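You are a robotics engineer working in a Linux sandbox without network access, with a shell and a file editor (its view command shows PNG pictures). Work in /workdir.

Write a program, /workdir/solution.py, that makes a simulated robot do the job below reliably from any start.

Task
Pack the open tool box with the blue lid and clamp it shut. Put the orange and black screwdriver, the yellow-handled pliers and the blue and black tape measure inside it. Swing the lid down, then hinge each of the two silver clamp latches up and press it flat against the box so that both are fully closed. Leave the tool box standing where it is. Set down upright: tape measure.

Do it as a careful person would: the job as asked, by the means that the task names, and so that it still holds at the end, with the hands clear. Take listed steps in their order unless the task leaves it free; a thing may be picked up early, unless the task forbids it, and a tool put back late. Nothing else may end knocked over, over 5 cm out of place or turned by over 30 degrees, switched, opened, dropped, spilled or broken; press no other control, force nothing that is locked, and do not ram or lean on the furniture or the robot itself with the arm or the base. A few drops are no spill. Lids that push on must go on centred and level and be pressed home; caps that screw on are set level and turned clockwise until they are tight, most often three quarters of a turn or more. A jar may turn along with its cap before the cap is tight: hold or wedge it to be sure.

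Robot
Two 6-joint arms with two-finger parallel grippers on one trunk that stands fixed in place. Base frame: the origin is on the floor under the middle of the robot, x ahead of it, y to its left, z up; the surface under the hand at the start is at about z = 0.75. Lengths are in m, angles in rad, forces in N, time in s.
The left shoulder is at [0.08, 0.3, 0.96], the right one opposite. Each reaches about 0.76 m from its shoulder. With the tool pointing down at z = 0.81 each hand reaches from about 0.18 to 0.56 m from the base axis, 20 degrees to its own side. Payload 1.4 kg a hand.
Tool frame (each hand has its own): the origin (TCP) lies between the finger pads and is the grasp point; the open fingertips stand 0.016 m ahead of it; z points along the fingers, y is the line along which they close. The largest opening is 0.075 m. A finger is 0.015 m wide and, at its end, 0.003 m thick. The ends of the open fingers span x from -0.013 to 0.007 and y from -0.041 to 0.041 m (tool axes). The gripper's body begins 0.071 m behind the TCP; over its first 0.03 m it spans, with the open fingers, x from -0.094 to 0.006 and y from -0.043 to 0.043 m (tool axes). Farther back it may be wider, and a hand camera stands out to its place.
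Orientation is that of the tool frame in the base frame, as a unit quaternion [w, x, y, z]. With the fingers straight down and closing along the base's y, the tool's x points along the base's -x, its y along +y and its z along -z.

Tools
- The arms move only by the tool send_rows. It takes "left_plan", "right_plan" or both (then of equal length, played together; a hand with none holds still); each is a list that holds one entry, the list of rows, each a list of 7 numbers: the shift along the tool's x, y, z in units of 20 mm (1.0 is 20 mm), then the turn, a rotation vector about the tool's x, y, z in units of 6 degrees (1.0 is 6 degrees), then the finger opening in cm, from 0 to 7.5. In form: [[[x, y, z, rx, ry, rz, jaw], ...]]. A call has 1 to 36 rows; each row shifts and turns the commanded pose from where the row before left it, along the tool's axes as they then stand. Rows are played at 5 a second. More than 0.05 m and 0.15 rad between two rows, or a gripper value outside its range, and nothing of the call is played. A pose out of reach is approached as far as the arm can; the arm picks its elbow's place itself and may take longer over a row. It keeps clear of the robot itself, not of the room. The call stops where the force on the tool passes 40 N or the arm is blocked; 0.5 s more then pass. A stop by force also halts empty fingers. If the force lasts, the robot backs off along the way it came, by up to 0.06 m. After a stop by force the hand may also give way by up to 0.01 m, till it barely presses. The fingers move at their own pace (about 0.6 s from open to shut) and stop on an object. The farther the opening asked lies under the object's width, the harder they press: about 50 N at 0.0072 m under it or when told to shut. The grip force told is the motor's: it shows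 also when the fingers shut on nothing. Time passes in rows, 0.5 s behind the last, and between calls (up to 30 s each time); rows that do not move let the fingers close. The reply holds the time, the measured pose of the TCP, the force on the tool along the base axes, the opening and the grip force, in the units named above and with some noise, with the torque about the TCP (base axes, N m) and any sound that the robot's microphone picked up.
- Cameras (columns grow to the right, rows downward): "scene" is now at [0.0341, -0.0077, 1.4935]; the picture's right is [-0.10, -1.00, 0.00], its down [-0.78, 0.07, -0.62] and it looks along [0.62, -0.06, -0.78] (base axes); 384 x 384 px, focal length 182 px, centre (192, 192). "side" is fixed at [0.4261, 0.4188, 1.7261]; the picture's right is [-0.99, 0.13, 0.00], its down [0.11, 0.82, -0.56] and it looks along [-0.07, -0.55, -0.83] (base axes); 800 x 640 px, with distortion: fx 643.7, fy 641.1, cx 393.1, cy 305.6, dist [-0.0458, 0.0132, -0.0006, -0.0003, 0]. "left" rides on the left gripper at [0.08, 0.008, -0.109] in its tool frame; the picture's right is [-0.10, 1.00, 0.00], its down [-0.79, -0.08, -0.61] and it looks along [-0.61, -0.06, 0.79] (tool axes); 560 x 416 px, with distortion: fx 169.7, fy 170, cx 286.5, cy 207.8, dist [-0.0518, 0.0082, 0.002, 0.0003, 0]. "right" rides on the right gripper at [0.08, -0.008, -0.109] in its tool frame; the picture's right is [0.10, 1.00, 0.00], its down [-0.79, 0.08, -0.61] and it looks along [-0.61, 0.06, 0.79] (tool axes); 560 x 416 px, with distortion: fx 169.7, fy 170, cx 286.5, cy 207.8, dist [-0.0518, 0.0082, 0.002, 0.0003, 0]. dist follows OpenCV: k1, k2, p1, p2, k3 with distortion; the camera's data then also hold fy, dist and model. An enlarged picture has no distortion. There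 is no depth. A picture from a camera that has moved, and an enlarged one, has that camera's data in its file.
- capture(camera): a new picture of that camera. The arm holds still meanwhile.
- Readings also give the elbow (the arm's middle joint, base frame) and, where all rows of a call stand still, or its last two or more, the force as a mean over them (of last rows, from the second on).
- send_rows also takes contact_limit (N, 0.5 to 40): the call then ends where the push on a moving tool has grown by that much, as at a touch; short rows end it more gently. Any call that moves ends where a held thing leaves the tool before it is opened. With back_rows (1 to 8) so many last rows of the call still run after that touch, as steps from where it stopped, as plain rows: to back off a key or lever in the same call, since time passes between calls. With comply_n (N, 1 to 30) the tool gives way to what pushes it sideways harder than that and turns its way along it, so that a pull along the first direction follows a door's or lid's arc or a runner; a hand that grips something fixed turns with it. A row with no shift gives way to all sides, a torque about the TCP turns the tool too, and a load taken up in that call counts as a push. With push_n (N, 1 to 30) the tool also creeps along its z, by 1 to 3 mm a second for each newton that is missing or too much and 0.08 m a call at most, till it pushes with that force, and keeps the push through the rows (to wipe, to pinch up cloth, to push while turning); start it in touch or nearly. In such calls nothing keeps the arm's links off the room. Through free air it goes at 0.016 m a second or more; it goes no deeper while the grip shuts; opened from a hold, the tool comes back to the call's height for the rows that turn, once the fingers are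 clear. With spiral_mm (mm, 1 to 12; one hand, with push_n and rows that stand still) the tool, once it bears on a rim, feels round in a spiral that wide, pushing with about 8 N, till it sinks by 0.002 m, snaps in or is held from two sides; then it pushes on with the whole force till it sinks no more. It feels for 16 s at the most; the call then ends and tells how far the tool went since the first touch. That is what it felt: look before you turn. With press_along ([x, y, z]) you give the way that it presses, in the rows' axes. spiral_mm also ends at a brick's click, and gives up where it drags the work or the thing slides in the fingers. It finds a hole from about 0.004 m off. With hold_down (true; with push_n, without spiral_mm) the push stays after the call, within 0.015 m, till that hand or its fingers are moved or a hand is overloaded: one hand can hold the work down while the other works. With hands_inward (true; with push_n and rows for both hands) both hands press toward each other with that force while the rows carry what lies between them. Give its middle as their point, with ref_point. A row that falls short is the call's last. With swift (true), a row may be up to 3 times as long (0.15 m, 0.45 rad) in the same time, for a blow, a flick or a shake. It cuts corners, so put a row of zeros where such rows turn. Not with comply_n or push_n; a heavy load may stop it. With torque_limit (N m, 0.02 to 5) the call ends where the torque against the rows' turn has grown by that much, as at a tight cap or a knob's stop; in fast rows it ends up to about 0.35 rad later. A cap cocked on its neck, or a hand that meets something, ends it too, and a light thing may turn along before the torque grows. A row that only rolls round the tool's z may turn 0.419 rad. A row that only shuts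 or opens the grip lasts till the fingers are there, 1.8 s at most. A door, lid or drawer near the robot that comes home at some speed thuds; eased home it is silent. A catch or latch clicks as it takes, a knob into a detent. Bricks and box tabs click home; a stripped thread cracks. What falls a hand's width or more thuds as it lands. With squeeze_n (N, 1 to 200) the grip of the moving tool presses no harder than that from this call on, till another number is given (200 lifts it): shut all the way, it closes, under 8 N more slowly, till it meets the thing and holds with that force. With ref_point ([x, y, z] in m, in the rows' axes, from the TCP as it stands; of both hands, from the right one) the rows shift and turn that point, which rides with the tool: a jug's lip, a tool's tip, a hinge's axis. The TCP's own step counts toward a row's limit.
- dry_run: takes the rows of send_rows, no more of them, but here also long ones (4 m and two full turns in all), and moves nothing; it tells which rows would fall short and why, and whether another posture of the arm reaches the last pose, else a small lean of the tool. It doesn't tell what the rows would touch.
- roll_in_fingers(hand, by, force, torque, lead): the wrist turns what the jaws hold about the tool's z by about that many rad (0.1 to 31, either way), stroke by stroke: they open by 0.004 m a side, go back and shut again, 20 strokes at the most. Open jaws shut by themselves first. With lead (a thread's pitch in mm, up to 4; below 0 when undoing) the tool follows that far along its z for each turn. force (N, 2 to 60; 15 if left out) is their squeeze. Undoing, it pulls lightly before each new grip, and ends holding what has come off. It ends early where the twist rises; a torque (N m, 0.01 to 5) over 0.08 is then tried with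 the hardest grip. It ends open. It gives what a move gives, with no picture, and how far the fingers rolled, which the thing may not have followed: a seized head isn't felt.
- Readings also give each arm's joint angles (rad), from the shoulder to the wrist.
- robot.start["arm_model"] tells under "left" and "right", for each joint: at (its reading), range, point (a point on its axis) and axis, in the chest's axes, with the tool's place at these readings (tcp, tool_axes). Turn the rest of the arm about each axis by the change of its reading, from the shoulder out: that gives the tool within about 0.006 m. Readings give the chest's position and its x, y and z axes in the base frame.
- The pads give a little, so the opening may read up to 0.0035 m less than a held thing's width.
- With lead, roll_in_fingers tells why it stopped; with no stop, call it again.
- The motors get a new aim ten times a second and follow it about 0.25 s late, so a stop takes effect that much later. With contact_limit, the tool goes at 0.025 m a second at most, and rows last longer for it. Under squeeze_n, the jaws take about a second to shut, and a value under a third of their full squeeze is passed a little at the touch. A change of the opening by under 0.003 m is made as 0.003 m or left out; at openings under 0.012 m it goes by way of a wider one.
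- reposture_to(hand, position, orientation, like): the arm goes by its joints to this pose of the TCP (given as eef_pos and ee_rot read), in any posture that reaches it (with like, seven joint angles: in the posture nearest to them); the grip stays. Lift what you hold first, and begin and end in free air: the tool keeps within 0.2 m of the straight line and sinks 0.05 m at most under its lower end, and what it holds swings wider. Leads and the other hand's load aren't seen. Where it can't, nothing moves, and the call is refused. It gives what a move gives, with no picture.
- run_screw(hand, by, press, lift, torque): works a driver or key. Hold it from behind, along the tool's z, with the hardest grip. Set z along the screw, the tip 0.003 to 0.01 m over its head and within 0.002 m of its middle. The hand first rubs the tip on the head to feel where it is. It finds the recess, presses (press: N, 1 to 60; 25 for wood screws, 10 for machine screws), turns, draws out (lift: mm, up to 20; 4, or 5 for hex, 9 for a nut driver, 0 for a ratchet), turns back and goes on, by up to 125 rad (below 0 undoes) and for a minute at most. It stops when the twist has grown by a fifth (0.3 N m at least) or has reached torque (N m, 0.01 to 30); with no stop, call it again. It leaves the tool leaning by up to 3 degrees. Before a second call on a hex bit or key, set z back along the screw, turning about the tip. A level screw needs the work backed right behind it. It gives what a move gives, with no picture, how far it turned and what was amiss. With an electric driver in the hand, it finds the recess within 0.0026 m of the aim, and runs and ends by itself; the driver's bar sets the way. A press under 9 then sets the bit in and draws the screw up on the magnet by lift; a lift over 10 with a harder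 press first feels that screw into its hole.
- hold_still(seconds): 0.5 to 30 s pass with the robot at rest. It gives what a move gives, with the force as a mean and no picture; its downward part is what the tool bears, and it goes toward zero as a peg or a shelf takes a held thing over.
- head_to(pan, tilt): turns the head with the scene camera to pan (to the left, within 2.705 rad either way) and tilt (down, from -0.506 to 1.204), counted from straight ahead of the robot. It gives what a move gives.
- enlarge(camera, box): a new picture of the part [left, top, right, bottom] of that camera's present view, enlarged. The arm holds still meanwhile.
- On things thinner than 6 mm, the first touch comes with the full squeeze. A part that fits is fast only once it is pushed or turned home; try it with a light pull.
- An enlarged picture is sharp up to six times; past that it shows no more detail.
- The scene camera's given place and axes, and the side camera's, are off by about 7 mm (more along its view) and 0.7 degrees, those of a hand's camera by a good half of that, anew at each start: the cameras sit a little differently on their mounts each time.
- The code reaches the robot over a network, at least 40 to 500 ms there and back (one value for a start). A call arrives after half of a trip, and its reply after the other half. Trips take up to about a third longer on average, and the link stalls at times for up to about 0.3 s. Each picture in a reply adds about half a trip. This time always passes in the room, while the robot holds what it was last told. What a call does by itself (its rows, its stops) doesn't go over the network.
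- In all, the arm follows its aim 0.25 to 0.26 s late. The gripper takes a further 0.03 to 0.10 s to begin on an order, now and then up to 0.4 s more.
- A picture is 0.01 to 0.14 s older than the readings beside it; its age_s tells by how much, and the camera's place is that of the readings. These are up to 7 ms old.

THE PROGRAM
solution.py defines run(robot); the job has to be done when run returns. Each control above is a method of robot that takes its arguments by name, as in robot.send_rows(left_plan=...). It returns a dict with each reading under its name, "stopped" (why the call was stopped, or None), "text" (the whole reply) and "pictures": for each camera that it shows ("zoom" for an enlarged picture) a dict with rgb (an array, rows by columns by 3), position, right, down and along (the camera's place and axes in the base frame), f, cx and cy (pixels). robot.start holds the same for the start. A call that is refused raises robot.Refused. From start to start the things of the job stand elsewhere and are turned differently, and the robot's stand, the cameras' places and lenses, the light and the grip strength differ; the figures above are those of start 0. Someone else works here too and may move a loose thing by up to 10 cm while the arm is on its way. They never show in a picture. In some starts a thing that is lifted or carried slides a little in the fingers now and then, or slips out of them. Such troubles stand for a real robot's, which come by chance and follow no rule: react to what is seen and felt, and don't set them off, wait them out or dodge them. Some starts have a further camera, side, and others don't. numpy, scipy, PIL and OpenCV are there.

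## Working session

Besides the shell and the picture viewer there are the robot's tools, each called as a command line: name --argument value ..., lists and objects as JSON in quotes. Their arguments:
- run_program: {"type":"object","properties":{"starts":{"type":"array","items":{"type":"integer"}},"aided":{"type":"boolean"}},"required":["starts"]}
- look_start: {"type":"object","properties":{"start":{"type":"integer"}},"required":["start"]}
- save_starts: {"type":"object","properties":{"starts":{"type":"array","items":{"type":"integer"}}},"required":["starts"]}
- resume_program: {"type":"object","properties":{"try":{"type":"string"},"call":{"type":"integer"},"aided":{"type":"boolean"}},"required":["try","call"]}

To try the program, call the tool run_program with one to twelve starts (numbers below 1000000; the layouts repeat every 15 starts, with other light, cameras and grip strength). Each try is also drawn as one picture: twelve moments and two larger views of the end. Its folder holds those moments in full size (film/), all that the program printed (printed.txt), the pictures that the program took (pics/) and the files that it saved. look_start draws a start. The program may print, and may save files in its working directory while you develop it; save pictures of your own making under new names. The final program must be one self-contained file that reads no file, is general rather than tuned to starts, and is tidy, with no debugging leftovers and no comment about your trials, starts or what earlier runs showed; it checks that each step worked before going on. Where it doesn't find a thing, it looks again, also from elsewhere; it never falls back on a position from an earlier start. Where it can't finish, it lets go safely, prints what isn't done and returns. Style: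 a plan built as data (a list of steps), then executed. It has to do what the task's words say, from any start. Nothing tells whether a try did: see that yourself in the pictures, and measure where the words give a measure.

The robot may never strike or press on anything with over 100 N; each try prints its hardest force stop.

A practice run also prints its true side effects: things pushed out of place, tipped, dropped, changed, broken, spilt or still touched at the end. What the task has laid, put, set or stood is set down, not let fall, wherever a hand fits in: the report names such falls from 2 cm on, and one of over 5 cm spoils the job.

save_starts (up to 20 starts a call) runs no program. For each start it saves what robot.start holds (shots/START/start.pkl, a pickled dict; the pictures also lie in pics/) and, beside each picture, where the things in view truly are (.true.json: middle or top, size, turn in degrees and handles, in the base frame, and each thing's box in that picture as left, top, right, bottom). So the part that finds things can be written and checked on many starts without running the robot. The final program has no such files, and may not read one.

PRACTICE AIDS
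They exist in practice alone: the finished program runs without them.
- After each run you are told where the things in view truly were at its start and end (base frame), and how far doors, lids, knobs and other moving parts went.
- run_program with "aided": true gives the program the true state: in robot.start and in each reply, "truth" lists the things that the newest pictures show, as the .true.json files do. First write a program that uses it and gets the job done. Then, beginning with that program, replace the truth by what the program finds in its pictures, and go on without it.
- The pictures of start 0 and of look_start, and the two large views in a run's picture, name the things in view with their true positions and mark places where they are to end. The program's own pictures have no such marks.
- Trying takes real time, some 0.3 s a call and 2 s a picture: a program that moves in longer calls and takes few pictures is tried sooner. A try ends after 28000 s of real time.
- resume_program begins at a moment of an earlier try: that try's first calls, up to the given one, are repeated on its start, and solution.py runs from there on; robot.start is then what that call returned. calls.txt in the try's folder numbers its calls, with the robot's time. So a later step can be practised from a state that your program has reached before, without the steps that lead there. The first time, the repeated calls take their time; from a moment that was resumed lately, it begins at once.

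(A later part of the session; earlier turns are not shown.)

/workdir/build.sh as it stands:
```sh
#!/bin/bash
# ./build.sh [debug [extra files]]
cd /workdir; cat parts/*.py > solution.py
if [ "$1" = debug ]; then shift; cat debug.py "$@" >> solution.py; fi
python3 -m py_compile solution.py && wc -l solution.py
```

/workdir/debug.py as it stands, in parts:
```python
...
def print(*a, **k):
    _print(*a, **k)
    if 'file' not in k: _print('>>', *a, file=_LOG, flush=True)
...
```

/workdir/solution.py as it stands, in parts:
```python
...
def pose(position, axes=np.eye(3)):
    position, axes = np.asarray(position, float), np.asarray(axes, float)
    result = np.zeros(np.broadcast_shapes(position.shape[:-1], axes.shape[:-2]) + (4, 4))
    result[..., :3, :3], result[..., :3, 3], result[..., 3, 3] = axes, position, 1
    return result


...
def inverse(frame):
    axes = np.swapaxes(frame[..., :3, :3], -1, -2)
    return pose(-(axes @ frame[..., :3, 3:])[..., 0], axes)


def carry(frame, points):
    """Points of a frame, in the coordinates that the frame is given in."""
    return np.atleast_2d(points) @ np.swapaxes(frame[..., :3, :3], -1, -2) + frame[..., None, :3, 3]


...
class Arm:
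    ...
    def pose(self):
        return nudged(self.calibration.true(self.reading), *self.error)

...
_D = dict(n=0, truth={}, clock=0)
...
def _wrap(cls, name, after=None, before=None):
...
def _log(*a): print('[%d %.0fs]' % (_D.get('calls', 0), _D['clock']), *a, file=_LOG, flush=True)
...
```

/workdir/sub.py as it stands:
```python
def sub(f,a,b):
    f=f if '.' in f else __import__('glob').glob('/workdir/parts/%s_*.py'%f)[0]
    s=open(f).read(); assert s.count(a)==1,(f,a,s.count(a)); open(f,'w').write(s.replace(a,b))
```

```bash
cd /workdir; python3 - <<'E'
from sub import sub
sub('80','partial(scene.stowed, thing), 8),','partial(scene.stowed, thing), 10),')
E
./build.sh; awk 'length>120{print FILENAME": "FNR}' solution.py; python3 -m pyflakes solution.py 2>&1 | head; python3 -c "import solution"; grep -n -i -E "truth|open\(|pickle|debug|trial|start [0-9]" solution.py; rm -rf src/parts_v10; cp -r parts src/parts_v10; sed -n 1,45p solution.py
```

```text
1730 solution.py
python3.13: No module named pyflakes
"""Packs a screwdriver, pliers and a tape measure into a tool box, shuts the lid and clamps both latches.

The head's camera finds the box and the things. Grasps and paths are searched for among those that the
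arms can reach with room to spare. The joints are soft and their readings are off, so before each
delicate move the hand's own camera takes its bearings on the box. The job is a list of steps, each
with a check; a step whose check fails is taken up again from a fresh look.
"""
from contextlib import contextmanager, suppress
from dataclasses import dataclass
from functools import cache, partial
from itertools import product
from typing import Callable

import cv2
import numpy as np
from scipy.optimize import least_squares
from scipy.spatial import ConvexHull
from scipy.spatial.transform import Rotation

X, Y, Z = np.eye(3)
DEG = np.pi / 180
RANDOM = np.random.default_rng(0)


# ---------------------------------------------------------------------------------------------
# Geometry. A pose is a 4 x 4 matrix; most helpers also take stacks of poses.
# ---------------------------------------------------------------------------------------------

def unit(v):
    return v / np.linalg.norm(v, axis=-1, keepdims=True)


def dot(a, b):
    return np.sum(a * b, axis=-1)


def wrap(angle):
    return (angle + np.pi) % (2 * np.pi) - np.pi


def pose(position, axes=np.eye(3)):
    position, axes = np.asarray(position, float), np.asarray(axes, float)
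    result = np.zeros(np.broadcast_shapes(position.shape[:-1], axes.shape[:-2]) + (4, 4))
    result[..., :3, :3], result[..., :3, 3], result[..., 3, 3] = axes, position, 1
    return result
```

run_program --starts '[1005,1006,1007,1008,1009,1010,1011,1012]'

```text
start 1005: the program ran to its end; ended at 676 s after 302 calls; force stops 0; side effects: none; picture: runs/042_start1005/film.png
truly, at the start (base frame, m): cross screwdriver middle [0.247, -0.177, 0.765], turned -135.0 degrees; tool box top [0.552, -0.198, 0.754], turned -45.0 degrees; pliers middle [0.524, 0.111, 0.758], turned -135.0 degrees; tape measure middle [0.389, -0.035, 0.783], turned -135.0 degrees; tool box lid middle [0.671, -0.078, 0.965], turned to 105.0 degrees (shut 0.0, open 105.0); left tool box latch middle [0.377, -0.214, 0.832], turned to 90.0 degrees (shut 0.0, open 90.0); right tool box latch middle [0.535, -0.373, 0.832], turned to 90.0 degrees (shut 0.0, open 90.0); tool box middle [0.548, -0.201, 0.811], turned -45.0 degrees; test lamp switch middle [0.428, -0.585, 0.779], turned to 7.0 degrees (shut -7.0, open 7.0); violet test lamp middle [0.46, -0.582, 0.792], turned 97.0 degrees; tracker power switch middle [0.35, -0.704, 0.8], turned to -7.0 degrees (shut -7.0, open 7.0); violet test lamp cord middle [0.18, -0.65, 0.756]
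truly, at the end (base frame, m): cross screwdriver middle [0.64, -0.196, 0.769], turned 131.0 degrees; pliers middle [0.567, -0.215, 0.762], turned 136.0 degrees; tape measure middle [0.448, -0.109, 0.787], turned 136.0 degrees; tool box lid middle [0.549, -0.199, 0.915], turned to -0.0 degrees (shut 0.0, open 105.0); left tool box latch middle [0.391, -0.198, 0.871], turned to 0.0 degrees (shut 0.0, open 90.0); right tool box latch middle [0.549, -0.356, 0.871], turned to 0.0 degrees (shut 0.0, open 90.0); test lamp switch middle [0.428, -0.585, 0.779], turned to 7.0 degrees (shut -7.0, open 7.0); violet test lamp middle [0.46, -0.582, 0.792], turned 97.0 degrees; tool box middle [0.548, -0.2, 0.811], turned -45.0 degrees; tracker power switch middle [0.35, -0.704, 0.8], turned to -7.0 degrees (shut -7.0, open 7.0); violet test lamp cord middle [0.18, -0.65, 0.756]; log key middle [0.315, -0.739, 0.798], slid to -0.0 (shut 0.0, open 0.005); calibration key middle [0.279, -0.774, 0.798], slid to -0.0 (shut 0.0, open 0.005)
truly, parts that move: tool box lid turns from 0 (shut) to 105 (open) degrees: 105 at the start, -0 to 105 on the way, -0 at the end; left tool box latch turns from 0 (shut) to 90 (open) degrees: 90 at the start, -0 to 90 on the way, 0 at the end; right tool box latch turns from 0 (shut) to 90 (open) degrees: 90 at the start, -0 to 90 on the way, 0 at the end; test lamp switch turns from -7 (shut) to 7 (open) degrees: 7 at the start, 7 to 7 on the way, 7 at the end; tracker power switch turns from -7 (shut) to 7 (open) degrees: -7 at the start, -7 to -7 on the way, -7 at the end; log key slides from 0 (shut) to 5 (open) mm: -0 at the start, -0 to -0 on the way, -0 at the end; calibration key slides from 0 (shut) to 5 (open) mm: -0 at the start, -0 to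 -0 on the way, -0 at the end; record key slides from 0 (shut) to 5 (open) mm: -0 at the start, -0 to -0 on the way, -0 at the end
The tool box is packed and clamped shut.

start 1006: the program ran to its end; ended at 734 s after 325 calls; force stops 0; side effects: none; picture: runs/042_start1006/film.png
truly, at the start (base frame, m): cross screwdriver middle [0.283, -0.071, 0.765], turned -135.0 degrees; tool box top [0.587, -0.092, 0.754], turned -45.0 degrees; pliers middle [0.56, 0.217, 0.758], turned -135.0 degrees; tape measure middle [0.424, 0.071, 0.783], turned -135.0 degrees; tool box lid middle [0.706, 0.028, 0.965], turned to 105.0 degrees (shut 0.0, open 105.0); left tool box latch middle [0.412, -0.108, 0.832], turned to 90.0 degrees (shut 0.0, open 90.0); right tool box latch middle [0.571, -0.267, 0.832], turned to 90.0 degrees (shut 0.0, open 90.0); test lamp switch middle [0.464, -0.479, 0.779], turned to 7.0 degrees (shut -7.0, open 7.0); violet test lamp middle [0.495, -0.475, 0.792], turned 97.0 degrees; tool box middle [0.584, -0.095, 0.811], turned -45.0 degrees; tracker power switch middle [0.386, -0.598, 0.8], turned to -7.0 degrees (shut -7.0, open 7.0); violet test lamp cord middle [0.216, -0.544, 0.756]; log key middle [0.35, -0.633, 0.798], slid to -0.0 (shut 0.0, open 0.005); calibration key middle [0.315, -0.668, 0.798], slid to -0.0 (shut 0.0, open 0.005); record key middle [0.279, -0.704, 0.798], slid to -0.0 (shut 0.0, open 0.005)
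truly, at the end (base frame, m): cross screwdriver middle [0.668, -0.093, 0.769], turned 132.0 degrees; tool box top [0.588, -0.092, 0.754], turned -45.0 degrees; pliers middle [0.621, -0.128, 0.762], turned 134.0 degrees; tape measure middle [0.487, -0.022, 0.787], turned -150.0 degrees; tool box lid middle [0.586, -0.094, 0.915], turned to -0.0 degrees (shut 0.0, open 105.0); left tool box latch middle [0.428, -0.093, 0.871], turned to 0.0 degrees (shut 0.0, open 90.0); right tool box latch middle [0.586, -0.252, 0.871], turned to 0.0 degrees (shut 0.0, open 90.0); test lamp switch middle [0.464, -0.479, 0.779], turned to 7.0 degrees (shut -7.0, open 7.0); violet test lamp middle [0.495, -0.475, 0.792], turned 97.0 degrees; tracker power switch middle [0.386, -0.598, 0.8], turned to -7.0 degrees (shut -7.0, open 7.0); violet test lamp cord middle [0.216, -0.544, 0.756]; log key middle [0.35, -0.633, 0.798], slid to -0.0 (shut 0.0, open 0.005); calibration key middle [0.315, -0.668, 0.798], slid to -0.0 (shut 0.0, open 0.005); record key middle [0.279, -0.704, 0.798], slid to -0.0 (shut 0.0, open 0.005); tool box middle [0.585, -0.095, 0.811], turned -45.0 degrees
truly, parts that move: tool box lid turns from 0 (shut) to 105 (open) degrees: 105 at the start, -0 to 105 on the way, -0 at the end; left tool box latch turns from 0 (shut) to 90 (open) degrees: 90 at the start, -0 to 90 on the way, 0 at the end; right tool box latch turns from 0 (shut) to 90 (open) degrees: 90 at the start, -0 to 90 on the way, 0 at the end; test lamp switch turns from -7 (shut) to 7 (open) degrees: 7 at the start, 7 to 7 on the way, 7 at the end; tracker power switch turns from -7 (shut) to 7 (open) degrees: -7 at the start, -7 to -7 on the way, -7 at the end; log key slides from 0 (shut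) to 5 (open) mm: -0 at the start, -0 to -0 on the way, -0 at the end; calibration key slides from 0 (shut) to 5 (open) mm: -0 at the start, -0 to -0 on the way, -0 at the end; record key slides from 0 (shut) to 5 (open) mm: -0 at the start, -0 to -0 on the way, -0 at the end
While trying to put the pliers in the box: the right hand lost what it held.
While trying to put the pliers in the box: the hand does not find the pliers in the place expected.
The tool box is packed and clamped shut.

start 1007: the program ran to its end; ended at 716 s after 326 calls; force stops 1, the hardest at 40 N; side effects: none; picture: runs/042_start1007/film.png
truly, at the start (base frame, m): cross screwdriver middle [0.283, -0.071, 0.765], turned -135.0 degrees; tool box top [0.587, -0.092, 0.754], turned -45.0 degrees; pliers middle [0.56, 0.217, 0.758], turned -135.0 degrees; tape measure middle [0.424, 0.071, 0.783], turned -135.0 degrees; tool box lid middle [0.706, 0.028, 0.965], turned to 105.0 degrees (shut 0.0, open 105.0); left tool box latch middle [0.412, -0.108, 0.832], turned to 90.0 degrees (shut 0.0, open 90.0); right tool box latch middle [0.571, -0.267, 0.832], turned to 90.0 degrees (shut 0.0, open 90.0); test lamp switch middle [0.464, -0.479, 0.779], turned to 7.0 degrees (shut -7.0, open 7.0); violet test lamp middle [0.495, -0.475, 0.792], turned 97.0 degrees; tool box middle [0.584, -0.095, 0.811], turned -45.0 degrees; tracker power switch middle [0.386, -0.598, 0.8], turned to -7.0 degrees (shut -7.0, open 7.0); violet test lamp cord middle [0.216, -0.544, 0.756]; log key middle [0.35, -0.633, 0.798], slid to -0.0 (shut 0.0, open 0.005); calibration key middle [0.315, -0.668, 0.798], slid to -0.0 (shut 0.0, open 0.005); record key middle [0.279, -0.704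, 0.798], slid to -0.0 (shut 0.0, open 0.005)
truly, at the end (base frame, m): cross screwdriver middle [0.673, -0.108, 0.769], turned 129.0 degrees; tool box top [0.586, -0.091, 0.754], turned -46.0 degrees; pliers middle [0.593, -0.112, 0.762], turned -50.0 degrees; tape measure middle [0.49, -0.018, 0.787], turned -137.0 degrees; tool box lid middle [0.584, -0.093, 0.915], turned to -0.0 degrees (shut 0.0, open 105.0); left tool box latch middle [0.426, -0.089, 0.871], turned to 0.0 degrees (shut 0.0, open 90.0); right tool box latch middle [0.581, -0.25, 0.871], turned to 0.0 degrees (shut 0.0, open 90.0); test lamp switch middle [0.464, -0.479, 0.779], turned to 7.0 degrees (shut -7.0, open 7.0); violet test lamp middle [0.495, -0.475, 0.792], turned 97.0 degrees; tracker power switch middle [0.386, -0.598, 0.8], turned to -7.0 degrees (shut -7.0, open 7.0); violet test lamp cord middle [0.216, -0.544, 0.756]; log key middle [0.35, -0.633, 0.798], slid to -0.0 (shut 0.0, open 0.005); calibration key middle [0.315, -0.668, 0.798], slid to -0.0 (shut 0.0, open 0.005); record key middle [0.279, -0.704, 0.798], slid to -0.0 (shut 0.0, open 0.005); tool box middle [0.582, -0.094, 0.811], turned -46.0 degrees
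truly, parts that move: tool box lid turns from 0 (shut) to 105 (open) degrees: 105 at the start, -0 to 105 on the way, -0 at the end; left tool box latch turns from 0 (shut) to 90 (open) degrees: 90 at the start, -0 to 90 on the way, 0 at the end; right tool box latch turns from 0 (shut) to 90 (open) degrees: 90 at the start, -0 to 90 on the way, 0 at the end; test lamp switch turns from -7 (shut) to 7 (open) degrees: 7 at the start, 7 to 7 on the way, 7 at the end; tracker power switch turns from -7 (shut) to 7 (open) degrees: -7 at the start, -7 to -7 on the way, -7 at the end; log key slides from 0 (shut) to 5 (open) mm: -0 at the start, -0 to -0 on the way, -0 at the end; calibration key slides from 0 (shut) to 5 (open) mm: -0 at the start, -0 to -0 on the way, -0 at the end; record key slides from 0 (shut) to 5 (open) mm: -0 at the start, -0 to -0 on the way, -0 at the end
While trying to press the left latch flat: the right arm stopped: stopped in row 2 (right hand): the force on the tool passed its limit at 40 N (the readings are from after the stop); the commanded pose is now the measured one.
The tool box is packed and clamped shut.

start 1008: the program ran to its end; ended at 567 s after 305 calls; force stops 0; side effects: none; picture: runs/042_start1008/film.png
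truly, at the start (base frame, m): cross screwdriver middle [0.318, -0.035, 0.765], turned -135.0 degrees; tool box top [0.622, -0.057, 0.754], turned -45.0 degrees; pliers middle [0.595, 0.252, 0.758], turned -135.0 degrees; tape measure middle [0.459, 0.107, 0.783], turned -135.0 degrees; tool box lid middle [0.742, 0.063, 0.965], turned to 105.0 degrees (shut 0.0, open 105.0); left tool box latch middle [0.448, -0.073, 0.832], turned to 90.0 degrees (shut 0.0, open 90.0); right tool box latch middle [0.606, -0.231, 0.832], turned to 90.0 degrees (shut 0.0, open 90.0); test lamp switch middle [0.499, -0.444, 0.779], turned to 7.0 degrees (shut -7.0, open 7.0); violet test lamp middle [0.531, -0.44, 0.792], turned 97.0 degrees; tracker power switch middle [0.421, -0.562, 0.8], turned to -7.0 degrees (shut -7.0, open 7.0); violet test lamp cord middle [0.251, -0.509, 0.756]; log key middle [0.385, -0.598, 0.798], slid to -0.0 (shut 0.0, open 0.005); tool box middle [0.619, -0.06, 0.811], turned -45.0 degrees; blue marker box middle [0.633, -0.661, 0.784], turned -147.0 degrees
truly, at the end (base frame, m): cross screwdriver middle [0.648, -0.007, 0.769], turned 139.0 degrees; pliers middle [0.638, -0.077, 0.762], turned -29.0 degrees; tape measure middle [0.52, 0.022, 0.787], turned 135.0 degrees; tool box lid middle [0.619, -0.06, 0.915], turned to -0.0 degrees (shut 0.0, open 105.0); left tool box latch middle [0.462, -0.057, 0.871], turned to 0.0 degrees (shut 0.0, open 90.0); right tool box latch middle [0.618, -0.217, 0.871], turned to 0.0 degrees (shut 0.0, open 90.0); tracker power switch middle [0.421, -0.562, 0.8], turned to -7.0 degrees (shut -7.0, open 7.0); test lamp switch middle [0.499, -0.444, 0.779], turned to 7.0 degrees (shut -7.0, open 7.0); violet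 test lamp cord middle [0.251, -0.509, 0.756]; log key middle [0.385, -0.598, 0.798], slid to -0.0 (shut 0.0, open 0.005); violet test lamp middle [0.531, -0.44, 0.792], turned 97.0 degrees; calibration key middle [0.35, -0.633, 0.798], slid to -0.0 (shut 0.0, open 0.005); record key middle [0.315, -0.668, 0.798], slid to -0.0 (shut 0.0, open 0.005); violet test lamp plug middle [0.056, -0.636, 0.825], turned 135.0 degrees; marker tracker cord middle [0.195, -0.697, 0.762]; marker tracker plug middle [0.138, -0.718, 0.825], turned 135.0 degrees
truly, parts that move: tool box lid turns from 0 (shut) to 105 (open) degrees: 105 at the start, -0 to 105 on the way, -0 at the end; left tool box latch turns from 0 (shut) to 90 (open) degrees: 90 at the start, -0 to 90 on the way, 0 at the end; right tool box latch turns from 0 (shut) to 90 (open) degrees: 90 at the start, -0 to 90 on the way, 0 at the end; test lamp switch turns from -7 (shut) to 7 (open) degrees: 7 at the start, 7 to 7 on the way, 7 at the end; tracker power switch turns from -7 (shut) to 7 (open) degrees: -7 at the start, -7 to -7 on the way, -7 at the end; log key slides from 0 (shut) to 5 (open) mm: -0 at the start, -0 to -0 on the way, -0 at the end; calibration key slides from 0 (shut) to 5 (open) mm: -0 at the start, -0 to -0 on the way, -0 at the end; record key slides from 0 (shut) to 5 (open) mm: -0 at the start, -0 to -0 on the way, -0 at the end
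The tool box is packed and clamped shut.

start 1009: the program ran to its end; ended at 599 s after 317 calls; force stops 0; side effects: none; picture: runs/042_start1009/film.png
truly, at the start (base frame, m): cross screwdriver middle [0.283, -0.071, 0.765], turned -135.0 degrees; tool box top [0.587, -0.092, 0.754], turned -45.0 degrees; pliers middle [0.56, 0.217, 0.758], turned -135.0 degrees; tape measure middle [0.424, 0.071, 0.783], turned -135.0 degrees; tool box lid middle [0.706, 0.028, 0.965], turned to 105.0 degrees (shut 0.0, open 105.0); left tool box latch middle [0.412, -0.108, 0.832], turned to 90.0 degrees (shut 0.0, open 90.0); right tool box latch middle [0.571, -0.267, 0.832], turned to 90.0 degrees (shut 0.0, open 90.0); test lamp switch middle [0.464, -0.479, 0.779], turned to 7.0 degrees (shut -7.0, open 7.0); violet test lamp middle [0.495, -0.475, 0.792], turned 97.0 degrees; tool box middle [0.584, -0.095, 0.811], turned -45.0 degrees; tracker power switch middle [0.386, -0.598, 0.8], turned to -7.0 degrees (shut -7.0, open 7.0); violet test lamp cord middle [0.216, -0.544, 0.756]; log key middle [0.35, -0.633, 0.798], slid to -0.0 (shut 0.0, open 0.005); calibration key middle [0.315, -0.668, 0.798], slid to -0.0 (shut 0.0, open 0.005); record key middle [0.279, -0.704, 0.798], slid to -0.0 (shut 0.0, open 0.005)
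truly, at the end (base frame, m): cross screwdriver middle [0.674, -0.091, 0.769], turned 131.0 degrees; tool box top [0.585, -0.091, 0.754], turned -46.0 degrees; pliers middle [0.613, -0.125, 0.762], turned -55.0 degrees; tape measure middle [0.487, -0.019, 0.787], turned -151.0 degrees; tool box lid middle [0.583, -0.093, 0.915], turned to -0.0 degrees (shut 0.0, open 105.0); left tool box latch middle [0.425, -0.091, 0.871], turned to 0.0 degrees (shut 0.0, open 90.0); right tool box latch middle [0.582, -0.251, 0.871], turned to 0.0 degrees (shut 0.0, open 90.0); test lamp switch middle [0.464, -0.479, 0.779], turned to 7.0 degrees (shut -7.0, open 7.0); violet test lamp middle [0.495, -0.475, 0.792], turned 97.0 degrees; tracker power switch middle [0.386, -0.598, 0.8], turned to -7.0 degrees (shut -7.0, open 7.0); log key middle [0.35, -0.633, 0.798], slid to -0.0 (shut 0.0, open 0.005); violet test lamp cord middle [0.216, -0.544, 0.756]; calibration key middle [0.315, -0.668, 0.798], slid to -0.0 (shut 0.0, open 0.005); record key middle [0.279, -0.704, 0.798], slid to -0.0 (shut 0.0, open 0.005); tool box middle [0.582, -0.094, 0.811], turned -46.0 degrees; blue marker box middle [0.598, -0.697, 0.784], turned -147.0 degrees
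truly, parts that move: tool box lid turns from 0 (shut) to 105 (open) degrees: 105 at the start, -0 to 105 on the way, -0 at the end; left tool box latch turns from 0 (shut) to 90 (open) degrees: 90 at the start, -0 to 90 on the way, 0 at the end; right tool box latch turns from 0 (shut) to 90 (open) degrees: 90 at the start, -0 to 90 on the way, 0 at the end; test lamp switch turns from -7 (shut) to 7 (open) degrees: 7 at the start, 7 to 7 on the way, 7 at the end; tracker power switch turns from -7 (shut) to 7 (open) degrees: -7 at the start, -7 to -7 on the way, -7 at the end; log key slides from 0 (shut) to 5 (open) mm: -0 at the start, -0 to -0 on the way, -0 at the end; calibration key slides from 0 (shut) to 5 (open) mm: -0 at the start, -0 to -0 on the way, -0 at the end; record key slides from 0 (shut) to 5 (open) mm: -0 at the start, -0 to -0 on the way, -0 at the end
The tool box is packed and clamped shut.

start 1010: the program ran to its end; ended at 647 s after 300 calls; force stops 0; side effects: none; picture: runs/042_start1010/film.png
truly, at the start (base frame, m): cross screwdriver middle [0.318, -0.106, 0.765], turned -135.0 degrees; tool box top [0.622, -0.127, 0.754], turned -45.0 degrees; pliers middle [0.595, 0.182, 0.758], turned -135.0 degrees; tape measure middle [0.459, 0.036, 0.783], turned -135.0 degrees; tool box lid middle [0.742, -0.008, 0.965], turned to 105.0 degrees (shut 0.0, open 105.0); left tool box latch middle [0.448, -0.144, 0.832], turned to 90.0 degrees (shut 0.0, open 90.0); right tool box latch middle [0.606, -0.302, 0.832], turned to 90.0 degrees (shut 0.0, open 90.0); test lamp switch middle [0.499, -0.515, 0.779], turned to 7.0 degrees (shut -7.0, open 7.0); violet test lamp middle [0.531, -0.511, 0.792], turned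 97.0 degrees; tool box middle [0.619, -0.13, 0.811], turned -45.0 degrees; violet test lamp cord middle [0.251, -0.58, 0.756]; tracker power switch middle [0.421, -0.633, 0.8], turned to -7.0 degrees (shut -7.0, open 7.0); log key middle [0.385, -0.668, 0.798], slid to -0.0 (shut 0.0, open 0.005); calibration key middle [0.35, -0.704, 0.798], slid to -0.0 (shut 0.0, open 0.005)
truly, at the end (base frame, m): cross screwdriver middle [0.674, -0.087, 0.769], turned 127.0 degrees; tool box top [0.621, -0.128, 0.754], turned -45.0 degrees; pliers middle [0.621, -0.136, 0.762], turned -55.0 degrees; tape measure middle [0.511, -0.058, 0.787], turned -136.0 degrees; tool box lid middle [0.619, -0.13, 0.915], turned to -0.0 degrees (shut 0.0, open 105.0); left tool box latch middle [0.461, -0.128, 0.871], turned to 0.0 degrees (shut 0.0, open 90.0); right tool box latch middle [0.618, -0.288, 0.871], turned to 0.0 degrees (shut 0.0, open 90.0); test lamp switch middle [0.499, -0.515, 0.779], turned to 7.0 degrees (shut -7.0, open 7.0); violet test lamp middle [0.531, -0.511, 0.792], turned 97.0 degrees; violet test lamp cord middle [0.251, -0.58, 0.756]; tracker power switch middle [0.421, -0.633, 0.8], turned to -7.0 degrees (shut -7.0, open 7.0); log key middle [0.385, -0.668, 0.798], slid to -0.0 (shut 0.0, open 0.005); calibration key middle [0.35, -0.704, 0.798], slid to -0.0 (shut 0.0, open 0.005); record key middle [0.315, -0.739, 0.798], slid to -0.0 (shut 0.0, open 0.005); tool box middle [0.617, -0.131, 0.811], turned -45.0 degrees
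truly, parts that move: tool box lid turns from 0 (shut) to 105 (open) degrees: 105 at the start, -0 to 105 on the way, -0 at the end; left tool box latch turns from 0 (shut) to 90 (open) degrees: 90 at the start, -0 to 90 on the way, 0 at the end; right tool box latch turns from 0 (shut) to 90 (open) degrees: 90 at the start, -0 to 90 on the way, 0 at the end; test lamp switch turns from -7 (shut) to 7 (open) degrees: 7 at the start, 7 to 7 on the way, 7 at the end; tracker power switch turns from -7 (shut) to 7 (open) degrees: -7 at the start, -7 to -7 on the way, -7 at the end; log key slides from 0 (shut) to 5 (open) mm: -0 at the start, -0 to -0 on the way, -0 at the end; calibration key slides from 0 (shut) to 5 (open) mm: -0 at the start, -0 to -0 on the way, -0 at the end; record key slides from 0 (shut) to 5 (open) mm: -0 at the start, -0 to -0 on the way, -0 at the end
The tool box is packed and clamped shut.

start 1011: the program ran to its end; ended at 676 s after 346 calls; force stops 0; side effects: none; picture: runs/042_start1011/film.png
truly, at the start (base frame, m): cross screwdriver middle [0.212, -0.141, 0.765], turned -135.0 degrees; tool box top [0.516, -0.163, 0.754], turned -45.0 degrees; pliers middle [0.489, 0.146, 0.758], turned -135.0 degrees; tape measure middle [0.353, 0.001, 0.783], turned -135.0 degrees; tool box lid middle [0.636, -0.043, 0.965], turned to 105.0 degrees (shut 0.0, open 105.0); left tool box latch middle [0.341, -0.179, 0.832], turned to 90.0 degrees (shut 0.0, open 90.0); right tool box latch middle [0.5, -0.337, 0.832], turned to 90.0 degrees (shut 0.0, open 90.0); tool box middle [0.513, -0.166, 0.811], turned -45.0 degrees; violet test lamp middle [0.425, -0.546, 0.792], turned 97.0 degrees; test lamp switch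 middle [0.393, -0.55, 0.779], turned to 7.0 degrees (shut -7.0, open 7.0); tracker power switch middle [0.315, -0.668, 0.8], turned to -7.0 degrees (shut -7.0, open 7.0); violet test lamp cord middle [0.145, -0.615, 0.756]; log key middle [0.279, -0.704, 0.798], slid to -0.0 (shut 0.0, open 0.005)
truly, at the end (base frame, m): cross screwdriver middle [0.597, -0.148, 0.769], turned 122.0 degrees; tool box top [0.517, -0.162, 0.754], turned -45.0 degrees; pliers middle [0.535, -0.193, 0.762], turned 135.0 degrees; tape measure middle [0.417, -0.074, 0.787], turned 127.0 degrees; tool box lid middle [0.515, -0.164, 0.915], turned to -0.0 degrees (shut 0.0, open 105.0); left tool box latch middle [0.357, -0.162, 0.871], turned to 0.0 degrees (shut 0.0, open 90.0); right tool box latch middle [0.515, -0.322, 0.871], turned to 0.0 degrees (shut 0.0, open 90.0); test lamp switch middle [0.393, -0.55, 0.779], turned to 7.0 degrees (shut -7.0, open 7.0); violet test lamp middle [0.425, -0.546, 0.792], turned 97.0 degrees; tool box middle [0.514, -0.165, 0.811], turned -45.0 degrees; tracker power switch middle [0.315, -0.668, 0.8], turned to -7.0 degrees (shut -7.0, open 7.0); log key middle [0.279, -0.704, 0.798], slid to -0.0 (shut 0.0, open 0.005); violet test lamp cord middle [0.145, -0.615, 0.756]; calibration key middle [0.244, -0.739, 0.798], slid to -0.0 (shut 0.0, open 0.005)
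truly, parts that move: tool box lid turns from 0 (shut) to 105 (open) degrees: 105 at the start, -0 to 105 on the way, -0 at the end; left tool box latch turns from 0 (shut) to 90 (open) degrees: 90 at the start, -0 to 90 on the way, 0 at the end; right tool box latch turns from 0 (shut) to 90 (open) degrees: 90 at the start, -0 to 90 on the way, 0 at the end; test lamp switch turns from -7 (shut) to 7 (open) degrees: 7 at the start, 7 to 7 on the way, 7 at the end; tracker power switch turns from -7 (shut) to 7 (open) degrees: -7 at the start, -7 to -7 on the way, -7 at the end; log key slides from 0 (shut) to 5 (open) mm: -0 at the start, -0 to -0 on the way, -0 at the end; calibration key slides from 0 (shut) to 5 (open) mm: -0 at the start, -0 to -0 on the way, -0 at the end; record key slides from 0 (shut) to 5 (open) mm: -0 at the start, -0 to -0 on the way, -0 at the end
While trying to put the screwdriver in the box: the right hand lost what it held.
The tool box is packed and clamped shut.

start 1012: the program ran to its end; ended at 596 s after 310 calls; force stops 0; side effects: none; picture: runs/042_start1012/film.png
truly, at the start (base frame, m): cross screwdriver middle [0.283, -0.071, 0.765], turned -135.0 degrees; tool box top [0.587, -0.092, 0.754], turned -45.0 degrees; pliers middle [0.56, 0.217, 0.758], turned -135.0 degrees; tape measure middle [0.424, 0.071, 0.783], turned -135.0 degrees; tool box lid middle [0.706, 0.028, 0.965], turned to 105.0 degrees (shut 0.0, open 105.0); left tool box latch middle [0.412, -0.108, 0.832], turned to 90.0 degrees (shut 0.0, open 90.0); right tool box latch middle [0.571, -0.267, 0.832], turned to 90.0 degrees (shut 0.0, open 90.0); test lamp switch middle [0.464, -0.479, 0.779], turned to 7.0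 degrees (shut -7.0, open 7.0); violet test lamp middle [0.495, -0.475, 0.792], turned 97.0 degrees; tool box middle [0.584, -0.095, 0.811], turned -45.0 degrees; tracker power switch middle [0.386, -0.598, 0.8], turned to -7.0 degrees (shut -7.0, open 7.0); violet test lamp cord middle [0.216, -0.544, 0.756]
truly, at the end (base frame, m): cross screwdriver middle [0.67, -0.073, 0.769], turned 137.0 degrees; tool box top [0.589, -0.093, 0.754], turned -45.0 degrees; pliers middle [0.622, -0.107, 0.762], turned 130.0 degrees; tape measure middle [0.489, -0.028, 0.787], turned -149.0 degrees; tool box lid middle [0.586, -0.095, 0.915], turned to -0.0 degrees (shut 0.0, open 105.0); left tool box latch middle [0.429, -0.094, 0.871], turned to 0.0 degrees (shut 0.0, open 90.0); right tool box latch middle [0.587, -0.253, 0.871], turned to 0.0 degrees (shut 0.0, open 90.0); test lamp switch middle [0.464, -0.479, 0.779], turned to 7.0 degrees (shut -7.0, open 7.0); violet test lamp middle [0.495, -0.475, 0.792], turned 97.0 degrees; tracker power switch middle [0.386, -0.598, 0.8], turned to -7.0 degrees (shut -7.0, open 7.0); log key middle [0.35, -0.633, 0.798], slid to -0.0 (shut 0.0, open 0.005); violet test lamp cord middle [0.216, -0.544, 0.756]; calibration key middle [0.315, -0.668, 0.798], slid to -0.0 (shut 0.0, open 0.005); record key middle [0.279, -0.704, 0.798], slid to -0.0 (shut 0.0, open 0.005); tool box middle [0.585, -0.096, 0.811], turned -45.0 degrees
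truly, parts that move: tool box lid turns from 0 (shut) to 105 (open) degrees: 105 at the start, -0 to 105 on the way, -0 at the end; left tool box latch turns from 0 (shut) to 90 (open) degrees: 90 at the start, -0 to 90 on the way, 0 at the end; right tool box latch turns from 0 (shut) to 90 (open) degrees: 90 at the start, -0 to 90 on the way, 0 at the end; test lamp switch turns from -7 (shut) to 7 (open) degrees: 7 at the start, 7 to 7 on the way, 7 at the end; tracker power switch turns from -7 (shut) to 7 (open) degrees: -7 at the start, -7 to -7 on the way, -7 at the end; log key slides from 0 (shut) to 5 (open) mm: -0 at the start, -0 to -0 on the way, -0 at the end; calibration key slides from 0 (shut) to 5 (open) mm: -0 at the start, -0 to -0 on the way, -0 at the end; record key slides from 0 (shut) to 5 (open) mm: -0 at the start, -0 to -0 on the way, -0 at the end
The tool box is packed and clamped shut.
```

View /workdir/runs/042_start1007/film.png

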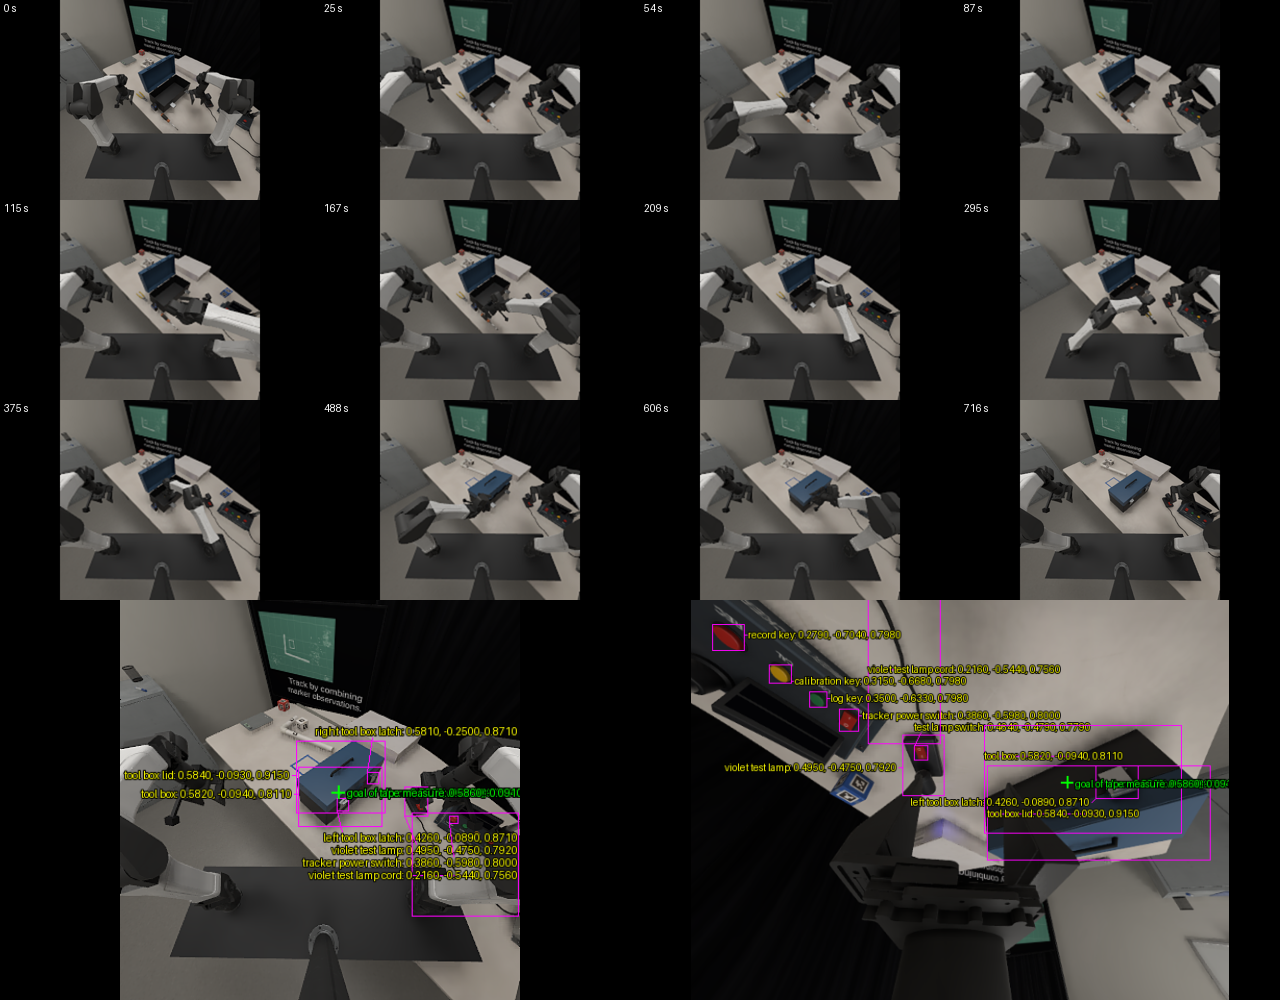

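```bash
cd /workdir; awk 'NR>=222 && NR<=290{printf "%s %s %s | ", $1,$2,substr($4,1,4)}' runs/042_start1007/calls.txt; echo; ls runs/042_start1007/pics | grep png | tail -32 | tr '\n' ' '; cat runs/042_start1007/printed.txt | cut -c1-200
```

```text
222 529.9 send | 223 531.0 send | 224 533.1 send | 225 535.3 send | 226 536.6 send | 227 538.5 send | 228 540.4 send | 229 545.4 send | 230 547.0 send | 231 547.5 enla | 232 548.3 enla | 233 548.9 enla | 234 554.8 send | 235 555.2 capt | 236 555.8 capt | 237 557.2 send | 238 558.3 send | 239 559.5 send | 240 561.6 send | 241 562.8 send | 242 564.5 send | 243 566.4 send | 244 569.0 send | 245 571.0 send | 246 572.9 send | 247 575.0 send | 248 576.1 send | 249 578.1 send | 250 580.4 send | 251 585.3 send | 252 586.9 send | 253 587.3 enla | 254 588.1 enla | 255 588.8 enla | 256 594.5 send | 257 595.0 capt | 258 596.5 send | 259 596.9 capt | 260 599.4 send | 261 600.6 send | 262 601.7 send | 263 603.4 send | 264 604.5 send | 265 606.4 send | 266 609.2 send | 267 611.1 send | 268 613.0 send | 269 614.9 send | 270 616.8 send | 271 618.8 send | 272 620.7 send | 273 622.6 send | 274 625.3 send | 275 630.2 send | 276 631.8 send | 277 632.3 enla | 278 633.1 enla | 279 633.9 enla | 280 639.4 send | 281 639.8 capt | 282 641.2 send | 283 642.6 send | 284 643.0 capt | 285 644.3 send | 286 646.3 send | 287 650.4 send | 288 652.6 send | 289 653.8 send | 290 654.8 send | 
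211_right.png 223_zoom.png 225_left.png 227_left.png 244_zoom.png 245_zoom.png 246_zoom.png 249_right.png 252_right.png 268_zoom.png 269_zoom.png 270_zoom.png 272_right.png 273_right.png 291_zoom.png 292_zoom.png 293_zoom.png 295_right.png 297_right.png 316_zoom.png 317_zoom.png 318_zoom.png 321_right.png 324_right.png 340_zoom.png 341_zoom.png 343_zoom.png 345_right.png 348_right.png 366_zoom.png 367_zoom.png 368_zoom.png While trying to press the left latch flat: the right arm stopped: stopped in row 2 (right hand): the force on the tool passed its limit at 40 N (the readings are from after the stop); the commanded po
The tool box is packed and clamped shut.
```

```bash
cd /workdir; cp solution.py src/final_a.py; cat > fault5.py <<'E'
_wrap(Job, 'clamp_latch', lambda *a: _D.update(lid=0), lambda *a: _D.update(lid=1))
_wrap(Arm, 'take', lambda r, arm, rep: _D.get('lid') and _log('     take op %.1f' % (arm.opening * 1e3), 'F', (arm.force @ _D['job'].scene.box[:3, :3]).round(), 'M', rep.get(arm.side + '_moment'), 'grip', rep.get(arm.side + '_grasp_force'), (carry(inverse(_D['job'].scene.box), arm.pose[:3, 3])[0] * 1e3).round()))
E
./build.sh debug fault5.py
```

```text
1851 solution.py
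```

run_program --starts '[1007]' --aided true

```text
start 1007: the program ran to its end; ended at 800 s after 363 calls; force stops 0; side effects: none; picture: runs/043_start1007/film.png
truly, at the start (base frame, m): cross screwdriver middle [0.283, -0.071, 0.765], turned -135.0 degrees; tool box top [0.587, -0.092, 0.754], turned -45.0 degrees; pliers middle [0.56, 0.217, 0.758], turned -135.0 degrees; tape measure middle [0.424, 0.071, 0.783], turned -135.0 degrees; tool box lid middle [0.706, 0.028, 0.965], turned to 105.0 degrees (shut 0.0, open 105.0); left tool box latch middle [0.412, -0.108, 0.832], turned to 90.0 degrees (shut 0.0, open 90.0); right tool box latch middle [0.571, -0.267, 0.832], turned to 90.0 degrees (shut 0.0, open 90.0); test lamp switch middle [0.464, -0.479, 0.779], turned to 7.0 degrees (shut -7.0, open 7.0); violet test lamp middle [0.495, -0.475, 0.792], turned 97.0 degrees; tool box middle [0.584, -0.095, 0.811], turned -45.0 degrees; tracker power switch middle [0.386, -0.598, 0.8], turned to -7.0 degrees (shut -7.0, open 7.0); violet test lamp cord middle [0.216, -0.544, 0.756]; log key middle [0.35, -0.633, 0.798], slid to -0.0 (shut 0.0, open 0.005); calibration key middle [0.315, -0.668, 0.798], slid to -0.0 (shut 0.0, open 0.005); record key middle [0.279, -0.704, 0.798], slid to -0.0 (shut 0.0, open 0.005)
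truly, at the end (base frame, m): cross screwdriver middle [0.667, -0.096, 0.769], turned 130.0 degrees; tool box top [0.584, -0.091, 0.754], turned -46.0 degrees; pliers middle [0.615, -0.107, 0.762], turned 127.0 degrees; tape measure middle [0.491, -0.02, 0.787], turned -136.0 degrees; tool box lid middle [0.582, -0.093, 0.915], turned to -0.0 degrees (shut 0.0, open 105.0); left tool box latch middle [0.424, -0.091, 0.871], turned to 0.0 degrees (shut 0.0, open 90.0); right tool box latch middle [0.58, -0.251, 0.871], turned to 0.0 degrees (shut 0.0, open 90.0); test lamp switch middle [0.464, -0.479, 0.779], turned to 7.0 degrees (shut -7.0, open 7.0); violet test lamp middle [0.495, -0.475, 0.792], turned 97.0 degrees; tracker power switch middle [0.386, -0.598, 0.8], turned to -7.0 degrees (shut -7.0, open 7.0); violet test lamp cord middle [0.216, -0.544, 0.756]; log key middle [0.35, -0.633, 0.798], slid to -0.0 (shut 0.0, open 0.005); calibration key middle [0.315, -0.668, 0.798], slid to -0.0 (shut 0.0, open 0.005); record key middle [0.279, -0.704, 0.798], slid to -0.0 (shut 0.0, open 0.005); tool box middle [0.581, -0.094, 0.811], turned -46.0 degrees
truly, parts that move: tool box lid turns from 0 (shut) to 105 (open) degrees: 105 at the start, -0 to 105 on the way, -0 at the end; left tool box latch turns from 0 (shut) to 90 (open) degrees: 90 at the start, -0 to 90 on the way, 0 at the end; right tool box latch turns from 0 (shut) to 90 (open) degrees: 90 at the start, -0 to 90 on the way, 0 at the end; test lamp switch turns from -7 (shut) to 7 (open) degrees: 7 at the start, 7 to 7 on the way, 7 at the end; tracker power switch turns from -7 (shut) to 7 (open) degrees: -7 at the start, -7 to -7 on the way, -7 at the end; log key slides from 0 (shut)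 to 5 (open) mm: -0 at the start, -0 to -0 on the way, -0 at the end; calibration key slides from 0 (shut) to 5 (open) mm: -0 at the start, -0 to -0 on the way, -0 at the end; record key slides from 0 (shut) to 5 (open) mm: -0 at the start, -0 to -0 on the way, -0 at the end
While trying to put the pliers in the box: the hand does not find the pliers in the place expected.
The tool box is packed and clamped shut.
```

```bash
cd /workdir; cp src/final_a.py solution.py; sed -n '/===== press the left/,/===== hinge the right/p' runs/043_start1007/log.txt | grep -v "   at " | cut -c1-170
```

```text
[292 673s] ===== press the left latch flat
[292 673s] SWEEP right rating 1.37 z [ 0.    0.86 -0.5 ] [ 0.    0.82 -0.58] x [-1. -0.  0.]
[293 681s]      take op 74.9 F [ 1. -1.  4.] M [-0.06, 0.05, 0.03] grip 0.0 [-110. -168.  156.]
[294 681s] 060_sight.pkl right sup 0.74 n 93 err [ 1.1 -0.9 -0.6] [-0.2 -0.1 -0.1] 
[295 683s]      take op 74.9 F [ 2. -1.  2.] M [-0.05, 0.04, 0.06] grip 0.1 [-114. -170.  152.]
[296 684s]      take op 74.9 F [ 1.  1. -3.] M [0.01, -0.01, 0.02] grip 0.0 [-113. -170.  154.]
[297 684s] 061_sight.pkl right sup 0.78 n 86 err [-0.  -0.5 -0.7] [-0.2 -0.1 -0. ] 
[298 686s]      take op 74.9 F [ 1.  2. -2.] M [0.04, -0.02, 0.02] grip 0.2 [-113. -170.  154.]
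[299 688s]      take op 74.9 F [-1. -3.  1.] M [-0.02, -0.01, 0.06] grip 0.0 [-112. -146.  156.]
[300 689s]      take op 74.9 F [ 0. -3.  2.] M [-0.01, 0.02, 0.06] grip 0.0 [-113. -143.  153.]
[301 691s]      take op 74.9 F [-1. -4.  1.] M [-0.01, -0.06, 0.06] grip 0.1 [-111. -129.  161.]
[302 693s]      take op 74.9 F [-2. -3. -0.] M [0.0, -0.02, 0.03] grip 0.1 [-111. -110.  168.]
[303 696s]      take op 62.7 F [-1. -4. -1.] M [0.21, -0.18, -0.05] grip 9.0 [-111. -112.  165.]
[303 696s]   grip 0 8 -> 0.0627
[304 698s]      take op 62.7 F [ 1. -2. -0.] M [0.33, -0.26, -0.04] grip 10.6 [-111. -112.  165.]
[304 698s]   grip 0 14 -> 0.0627
[305 700s]      take op 62.3 F [-0. -3. -1.] M [0.41, -0.3, -0.06] grip 16.9 [-111. -112.  165.]
[305 700s]   grip 0 20 -> 0.0623
[306 701s]      take op 61.9 F [ 0. -3. -0.] M [0.52, -0.41, -0.06] grip 22.7 [-111. -112.  165.]
[306 701s]   grip 0 26 -> 0.0619
[307 703s] TEXT heard: click
[307 703s]      take op 58.9 F [-1. -4.  0.] M [0.6, -0.52, -0.07] grip 31.8 [-111. -111.  166.]
[307 703s]   grip 0 33 -> 0.0589
[308 705s]      take op 74.9 F [-1. -3. -1.] M [-0.01, -0.09, 0.02] grip 0.0 [-111. -110.  166.]
[308 705s]   grip 0.075 200 -> 0.0749
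[309 708s]      take op 74.9 F [ 0.  3. -1.] M [0.0, -0.02, -0.07] grip 0.0 [-111. -166.  153.]
[311 715s]   grip 0.075 200 -> 0.0749
[314 715s] 062_scene.pkl box [ 0.598 -0.096] -45.0 lid 0 latches 0.0 90.0 
      TRUE box [ 0.586 -0.091] -45 | -0.0 | 0.0 | 90.0 | cros [61 56 19] y175 t0 | plie [32 11 12] y172 t1 | tape [-116  -18   37] y-90 t1
[314 715s] ===== hinge the right latch up
```

```bash
cd /workdir; cat > solution.py <<'E'
def run(robot):
    def show(r):
        print({k[6:]: r[k] for k in r if k.startswith('right') and 'joint' not in k and 'elbow' not in k}, r.get('stopped'), 'click' in r.get('text', ''),
              [t['now'] for t in (lambda tr: tr['things'] if isinstance(tr, dict) else tr)(r.get('truth') or []) if 'left tool' in t['name']])
    show(robot.start); robot.capture(camera='right')
    for f in (8, 14, 20, 26, 33):
        show(robot.send_rows(right_plan=[[[0] * 7] * 5], squeeze_n=f))
    robot.capture(camera='right'); robot.enlarge(camera='scene', box=[170, 160, 250, 240])
E
```

```text
(no output)
```

resume_program --try "042_start1007" --call 243 --aided true

```text
start 1007: the program ran to its end; ended at 579 s after 8 calls; force stops 0; side effects: tool box lid is still touched; tool box latch1 is still touched; picture: runs/044_start1007/film.png
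truly, at the start (base frame, m): cross screwdriver middle [0.283, -0.071, 0.765], turned -135.0 degrees; tool box top [0.587, -0.092, 0.754], turned -45.0 degrees; pliers middle [0.56, 0.217, 0.758], turned -135.0 degrees; tape measure middle [0.424, 0.071, 0.783], turned -135.0 degrees; tool box lid middle [0.706, 0.028, 0.965], turned to 105.0 degrees (shut 0.0, open 105.0); left tool box latch middle [0.412, -0.108, 0.832], turned to 90.0 degrees (shut 0.0, open 90.0); right tool box latch middle [0.571, -0.267, 0.832], turned to 90.0 degrees (shut 0.0, open 90.0); test lamp switch middle [0.464, -0.479, 0.779], turned to 7.0 degrees (shut -7.0, open 7.0); violet test lamp middle [0.495, -0.475, 0.792], turned 97.0 degrees; tool box middle [0.584, -0.095, 0.811], turned -45.0 degrees; tracker power switch middle [0.386, -0.598, 0.8], turned to -7.0 degrees (shut -7.0, open 7.0); violet test lamp cord middle [0.216, -0.544, 0.756]; log key middle [0.35, -0.633, 0.798], slid to -0.0 (shut 0.0, open 0.005); calibration key middle [0.315, -0.668, 0.798], slid to -0.0 (shut 0.0, open 0.005); record key middle [0.279, -0.704, 0.798], slid to -0.0 (shut 0.0, open 0.005)
truly, at the end (base frame, m): cross screwdriver middle [0.675, -0.107, 0.769], turned 129.0 degrees; tool box top [0.587, -0.091, 0.754], turned -45.0 degrees; pliers middle [0.595, -0.113, 0.762], turned -49.0 degrees; tape measure middle [0.491, -0.019, 0.787], turned -136.0 degrees; tool box lid middle [0.585, -0.093, 0.915], turned to -0.0 degrees (shut 0.0, open 105.0); left tool box latch middle [0.427, -0.092, 0.871], turned to -0.0 degrees (shut 0.0, open 90.0); right tool box latch middle [0.57, -0.266, 0.832], turned to 90.0 degrees (shut 0.0, open 90.0); tool box middle [0.584, -0.094, 0.811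], turned -45.0 degrees; test lamp switch middle [0.464, -0.479, 0.779], turned to 7.0 degrees (shut -7.0, open 7.0); violet test lamp middle [0.495, -0.475, 0.792], turned 97.0 degrees
truly, parts that move: tool box lid turns from 0 (shut) to 105 (open) degrees: 105 at the start, -0 to 105 on the way, -0 at the end; left tool box latch turns from 0 (shut) to 90 (open) degrees: 90 at the start, -0 to 90 on the way, -0 at the end; right tool box latch turns from 0 (shut) to 90 (open) degrees: 90 at the start, 90 to 90 on the way, 90 at the end; test lamp switch turns from -7 (shut) to 7 (open) degrees: 7 at the start, 7 to 7 on the way, 7 at the end; tracker power switch turns from -7 (shut) to 7 (open) degrees: -7 at the start, -7 to -7 on the way, -7 at the end; log key slides from 0 (shut) to 5 (open) mm: -0 at the start, -0 to -0 on the way, -0 at the end; calibration key slides from 0 (shut) to 5 (open) mm: -0 at the start, -0 to -0 on the way, -0 at the end; record key slides from 0 (shut) to 5 (open) mm: -0 at the start, -0 to -0 on the way, -0 at the end
{'eef_pos': [0.4211, -0.0839, 0.936], 'ee_rot': [0.207, 0.35, 0.794, 0.452], 'ft_force': [-4.3, -2.8, -1.4], 'moment': [0.09, -0.06, 0.06], 'opening': 0.0749, 'grasp_force': 0.1} None False [4.3]
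{'eef_pos': [0.4204, -0.0842, 0.9327], 'ee_rot': [0.204, 0.353, 0.798, 0.445], 'ft_force': [-2.4, -2.8, -0.2], 'mean force': [-2.37, -2.12, 0.08], 'moment': [0.22, -0.25, -0.1], 'opening': 0.0642, 'grasp_force': 4.9} None False [4.0]
{'eef_pos': [0.4205, -0.0842, 0.9329], 'ee_rot': [0.204, 0.353, 0.797, 0.445], 'ft_force': [-2.0, -1.4, 0.3], 'mean force': [-1.91, -1.4, 0.67], 'moment': [0.12, -0.2, -0.09], 'opening': 0.0635, 'grasp_force': 13.1} None False [3.4]
{'eef_pos': [0.4205, -0.0841, 0.933], 'ee_rot': [0.204, 0.353, 0.798, 0.445], 'ft_force': [-2.0, -0.7, 0.8], 'mean force': [-1.98, -1.82, 0.09], 'moment': [0.44, -0.41, -0.17], 'opening': 0.0631, 'grasp_force': 16.9} None False [3.3]
{'eef_pos': [0.4206, -0.084, 0.9332], 'ee_rot': [0.205, 0.352, 0.797, 0.445], 'ft_force': [-2.3, -1.3, 0.6], 'mean force': [-1.76, -1.58, 0.35], 'moment': [0.5, -0.43, -0.09], 'opening': 0.0627, 'grasp_force': 23.0} None False [2.9]
{'eef_pos': [0.421, -0.0838, 0.9341], 'ee_rot': [0.206, 0.35, 0.797, 0.447], 'ft_force': [-3.0, 0.0, -0.9], 'mean force': [-3.21, -1.72, 0.0], 'moment': [0.49, -0.53, -0.14], 'opening': 0.0597, 'grasp_force': 29.8} None True [-0.0]
```

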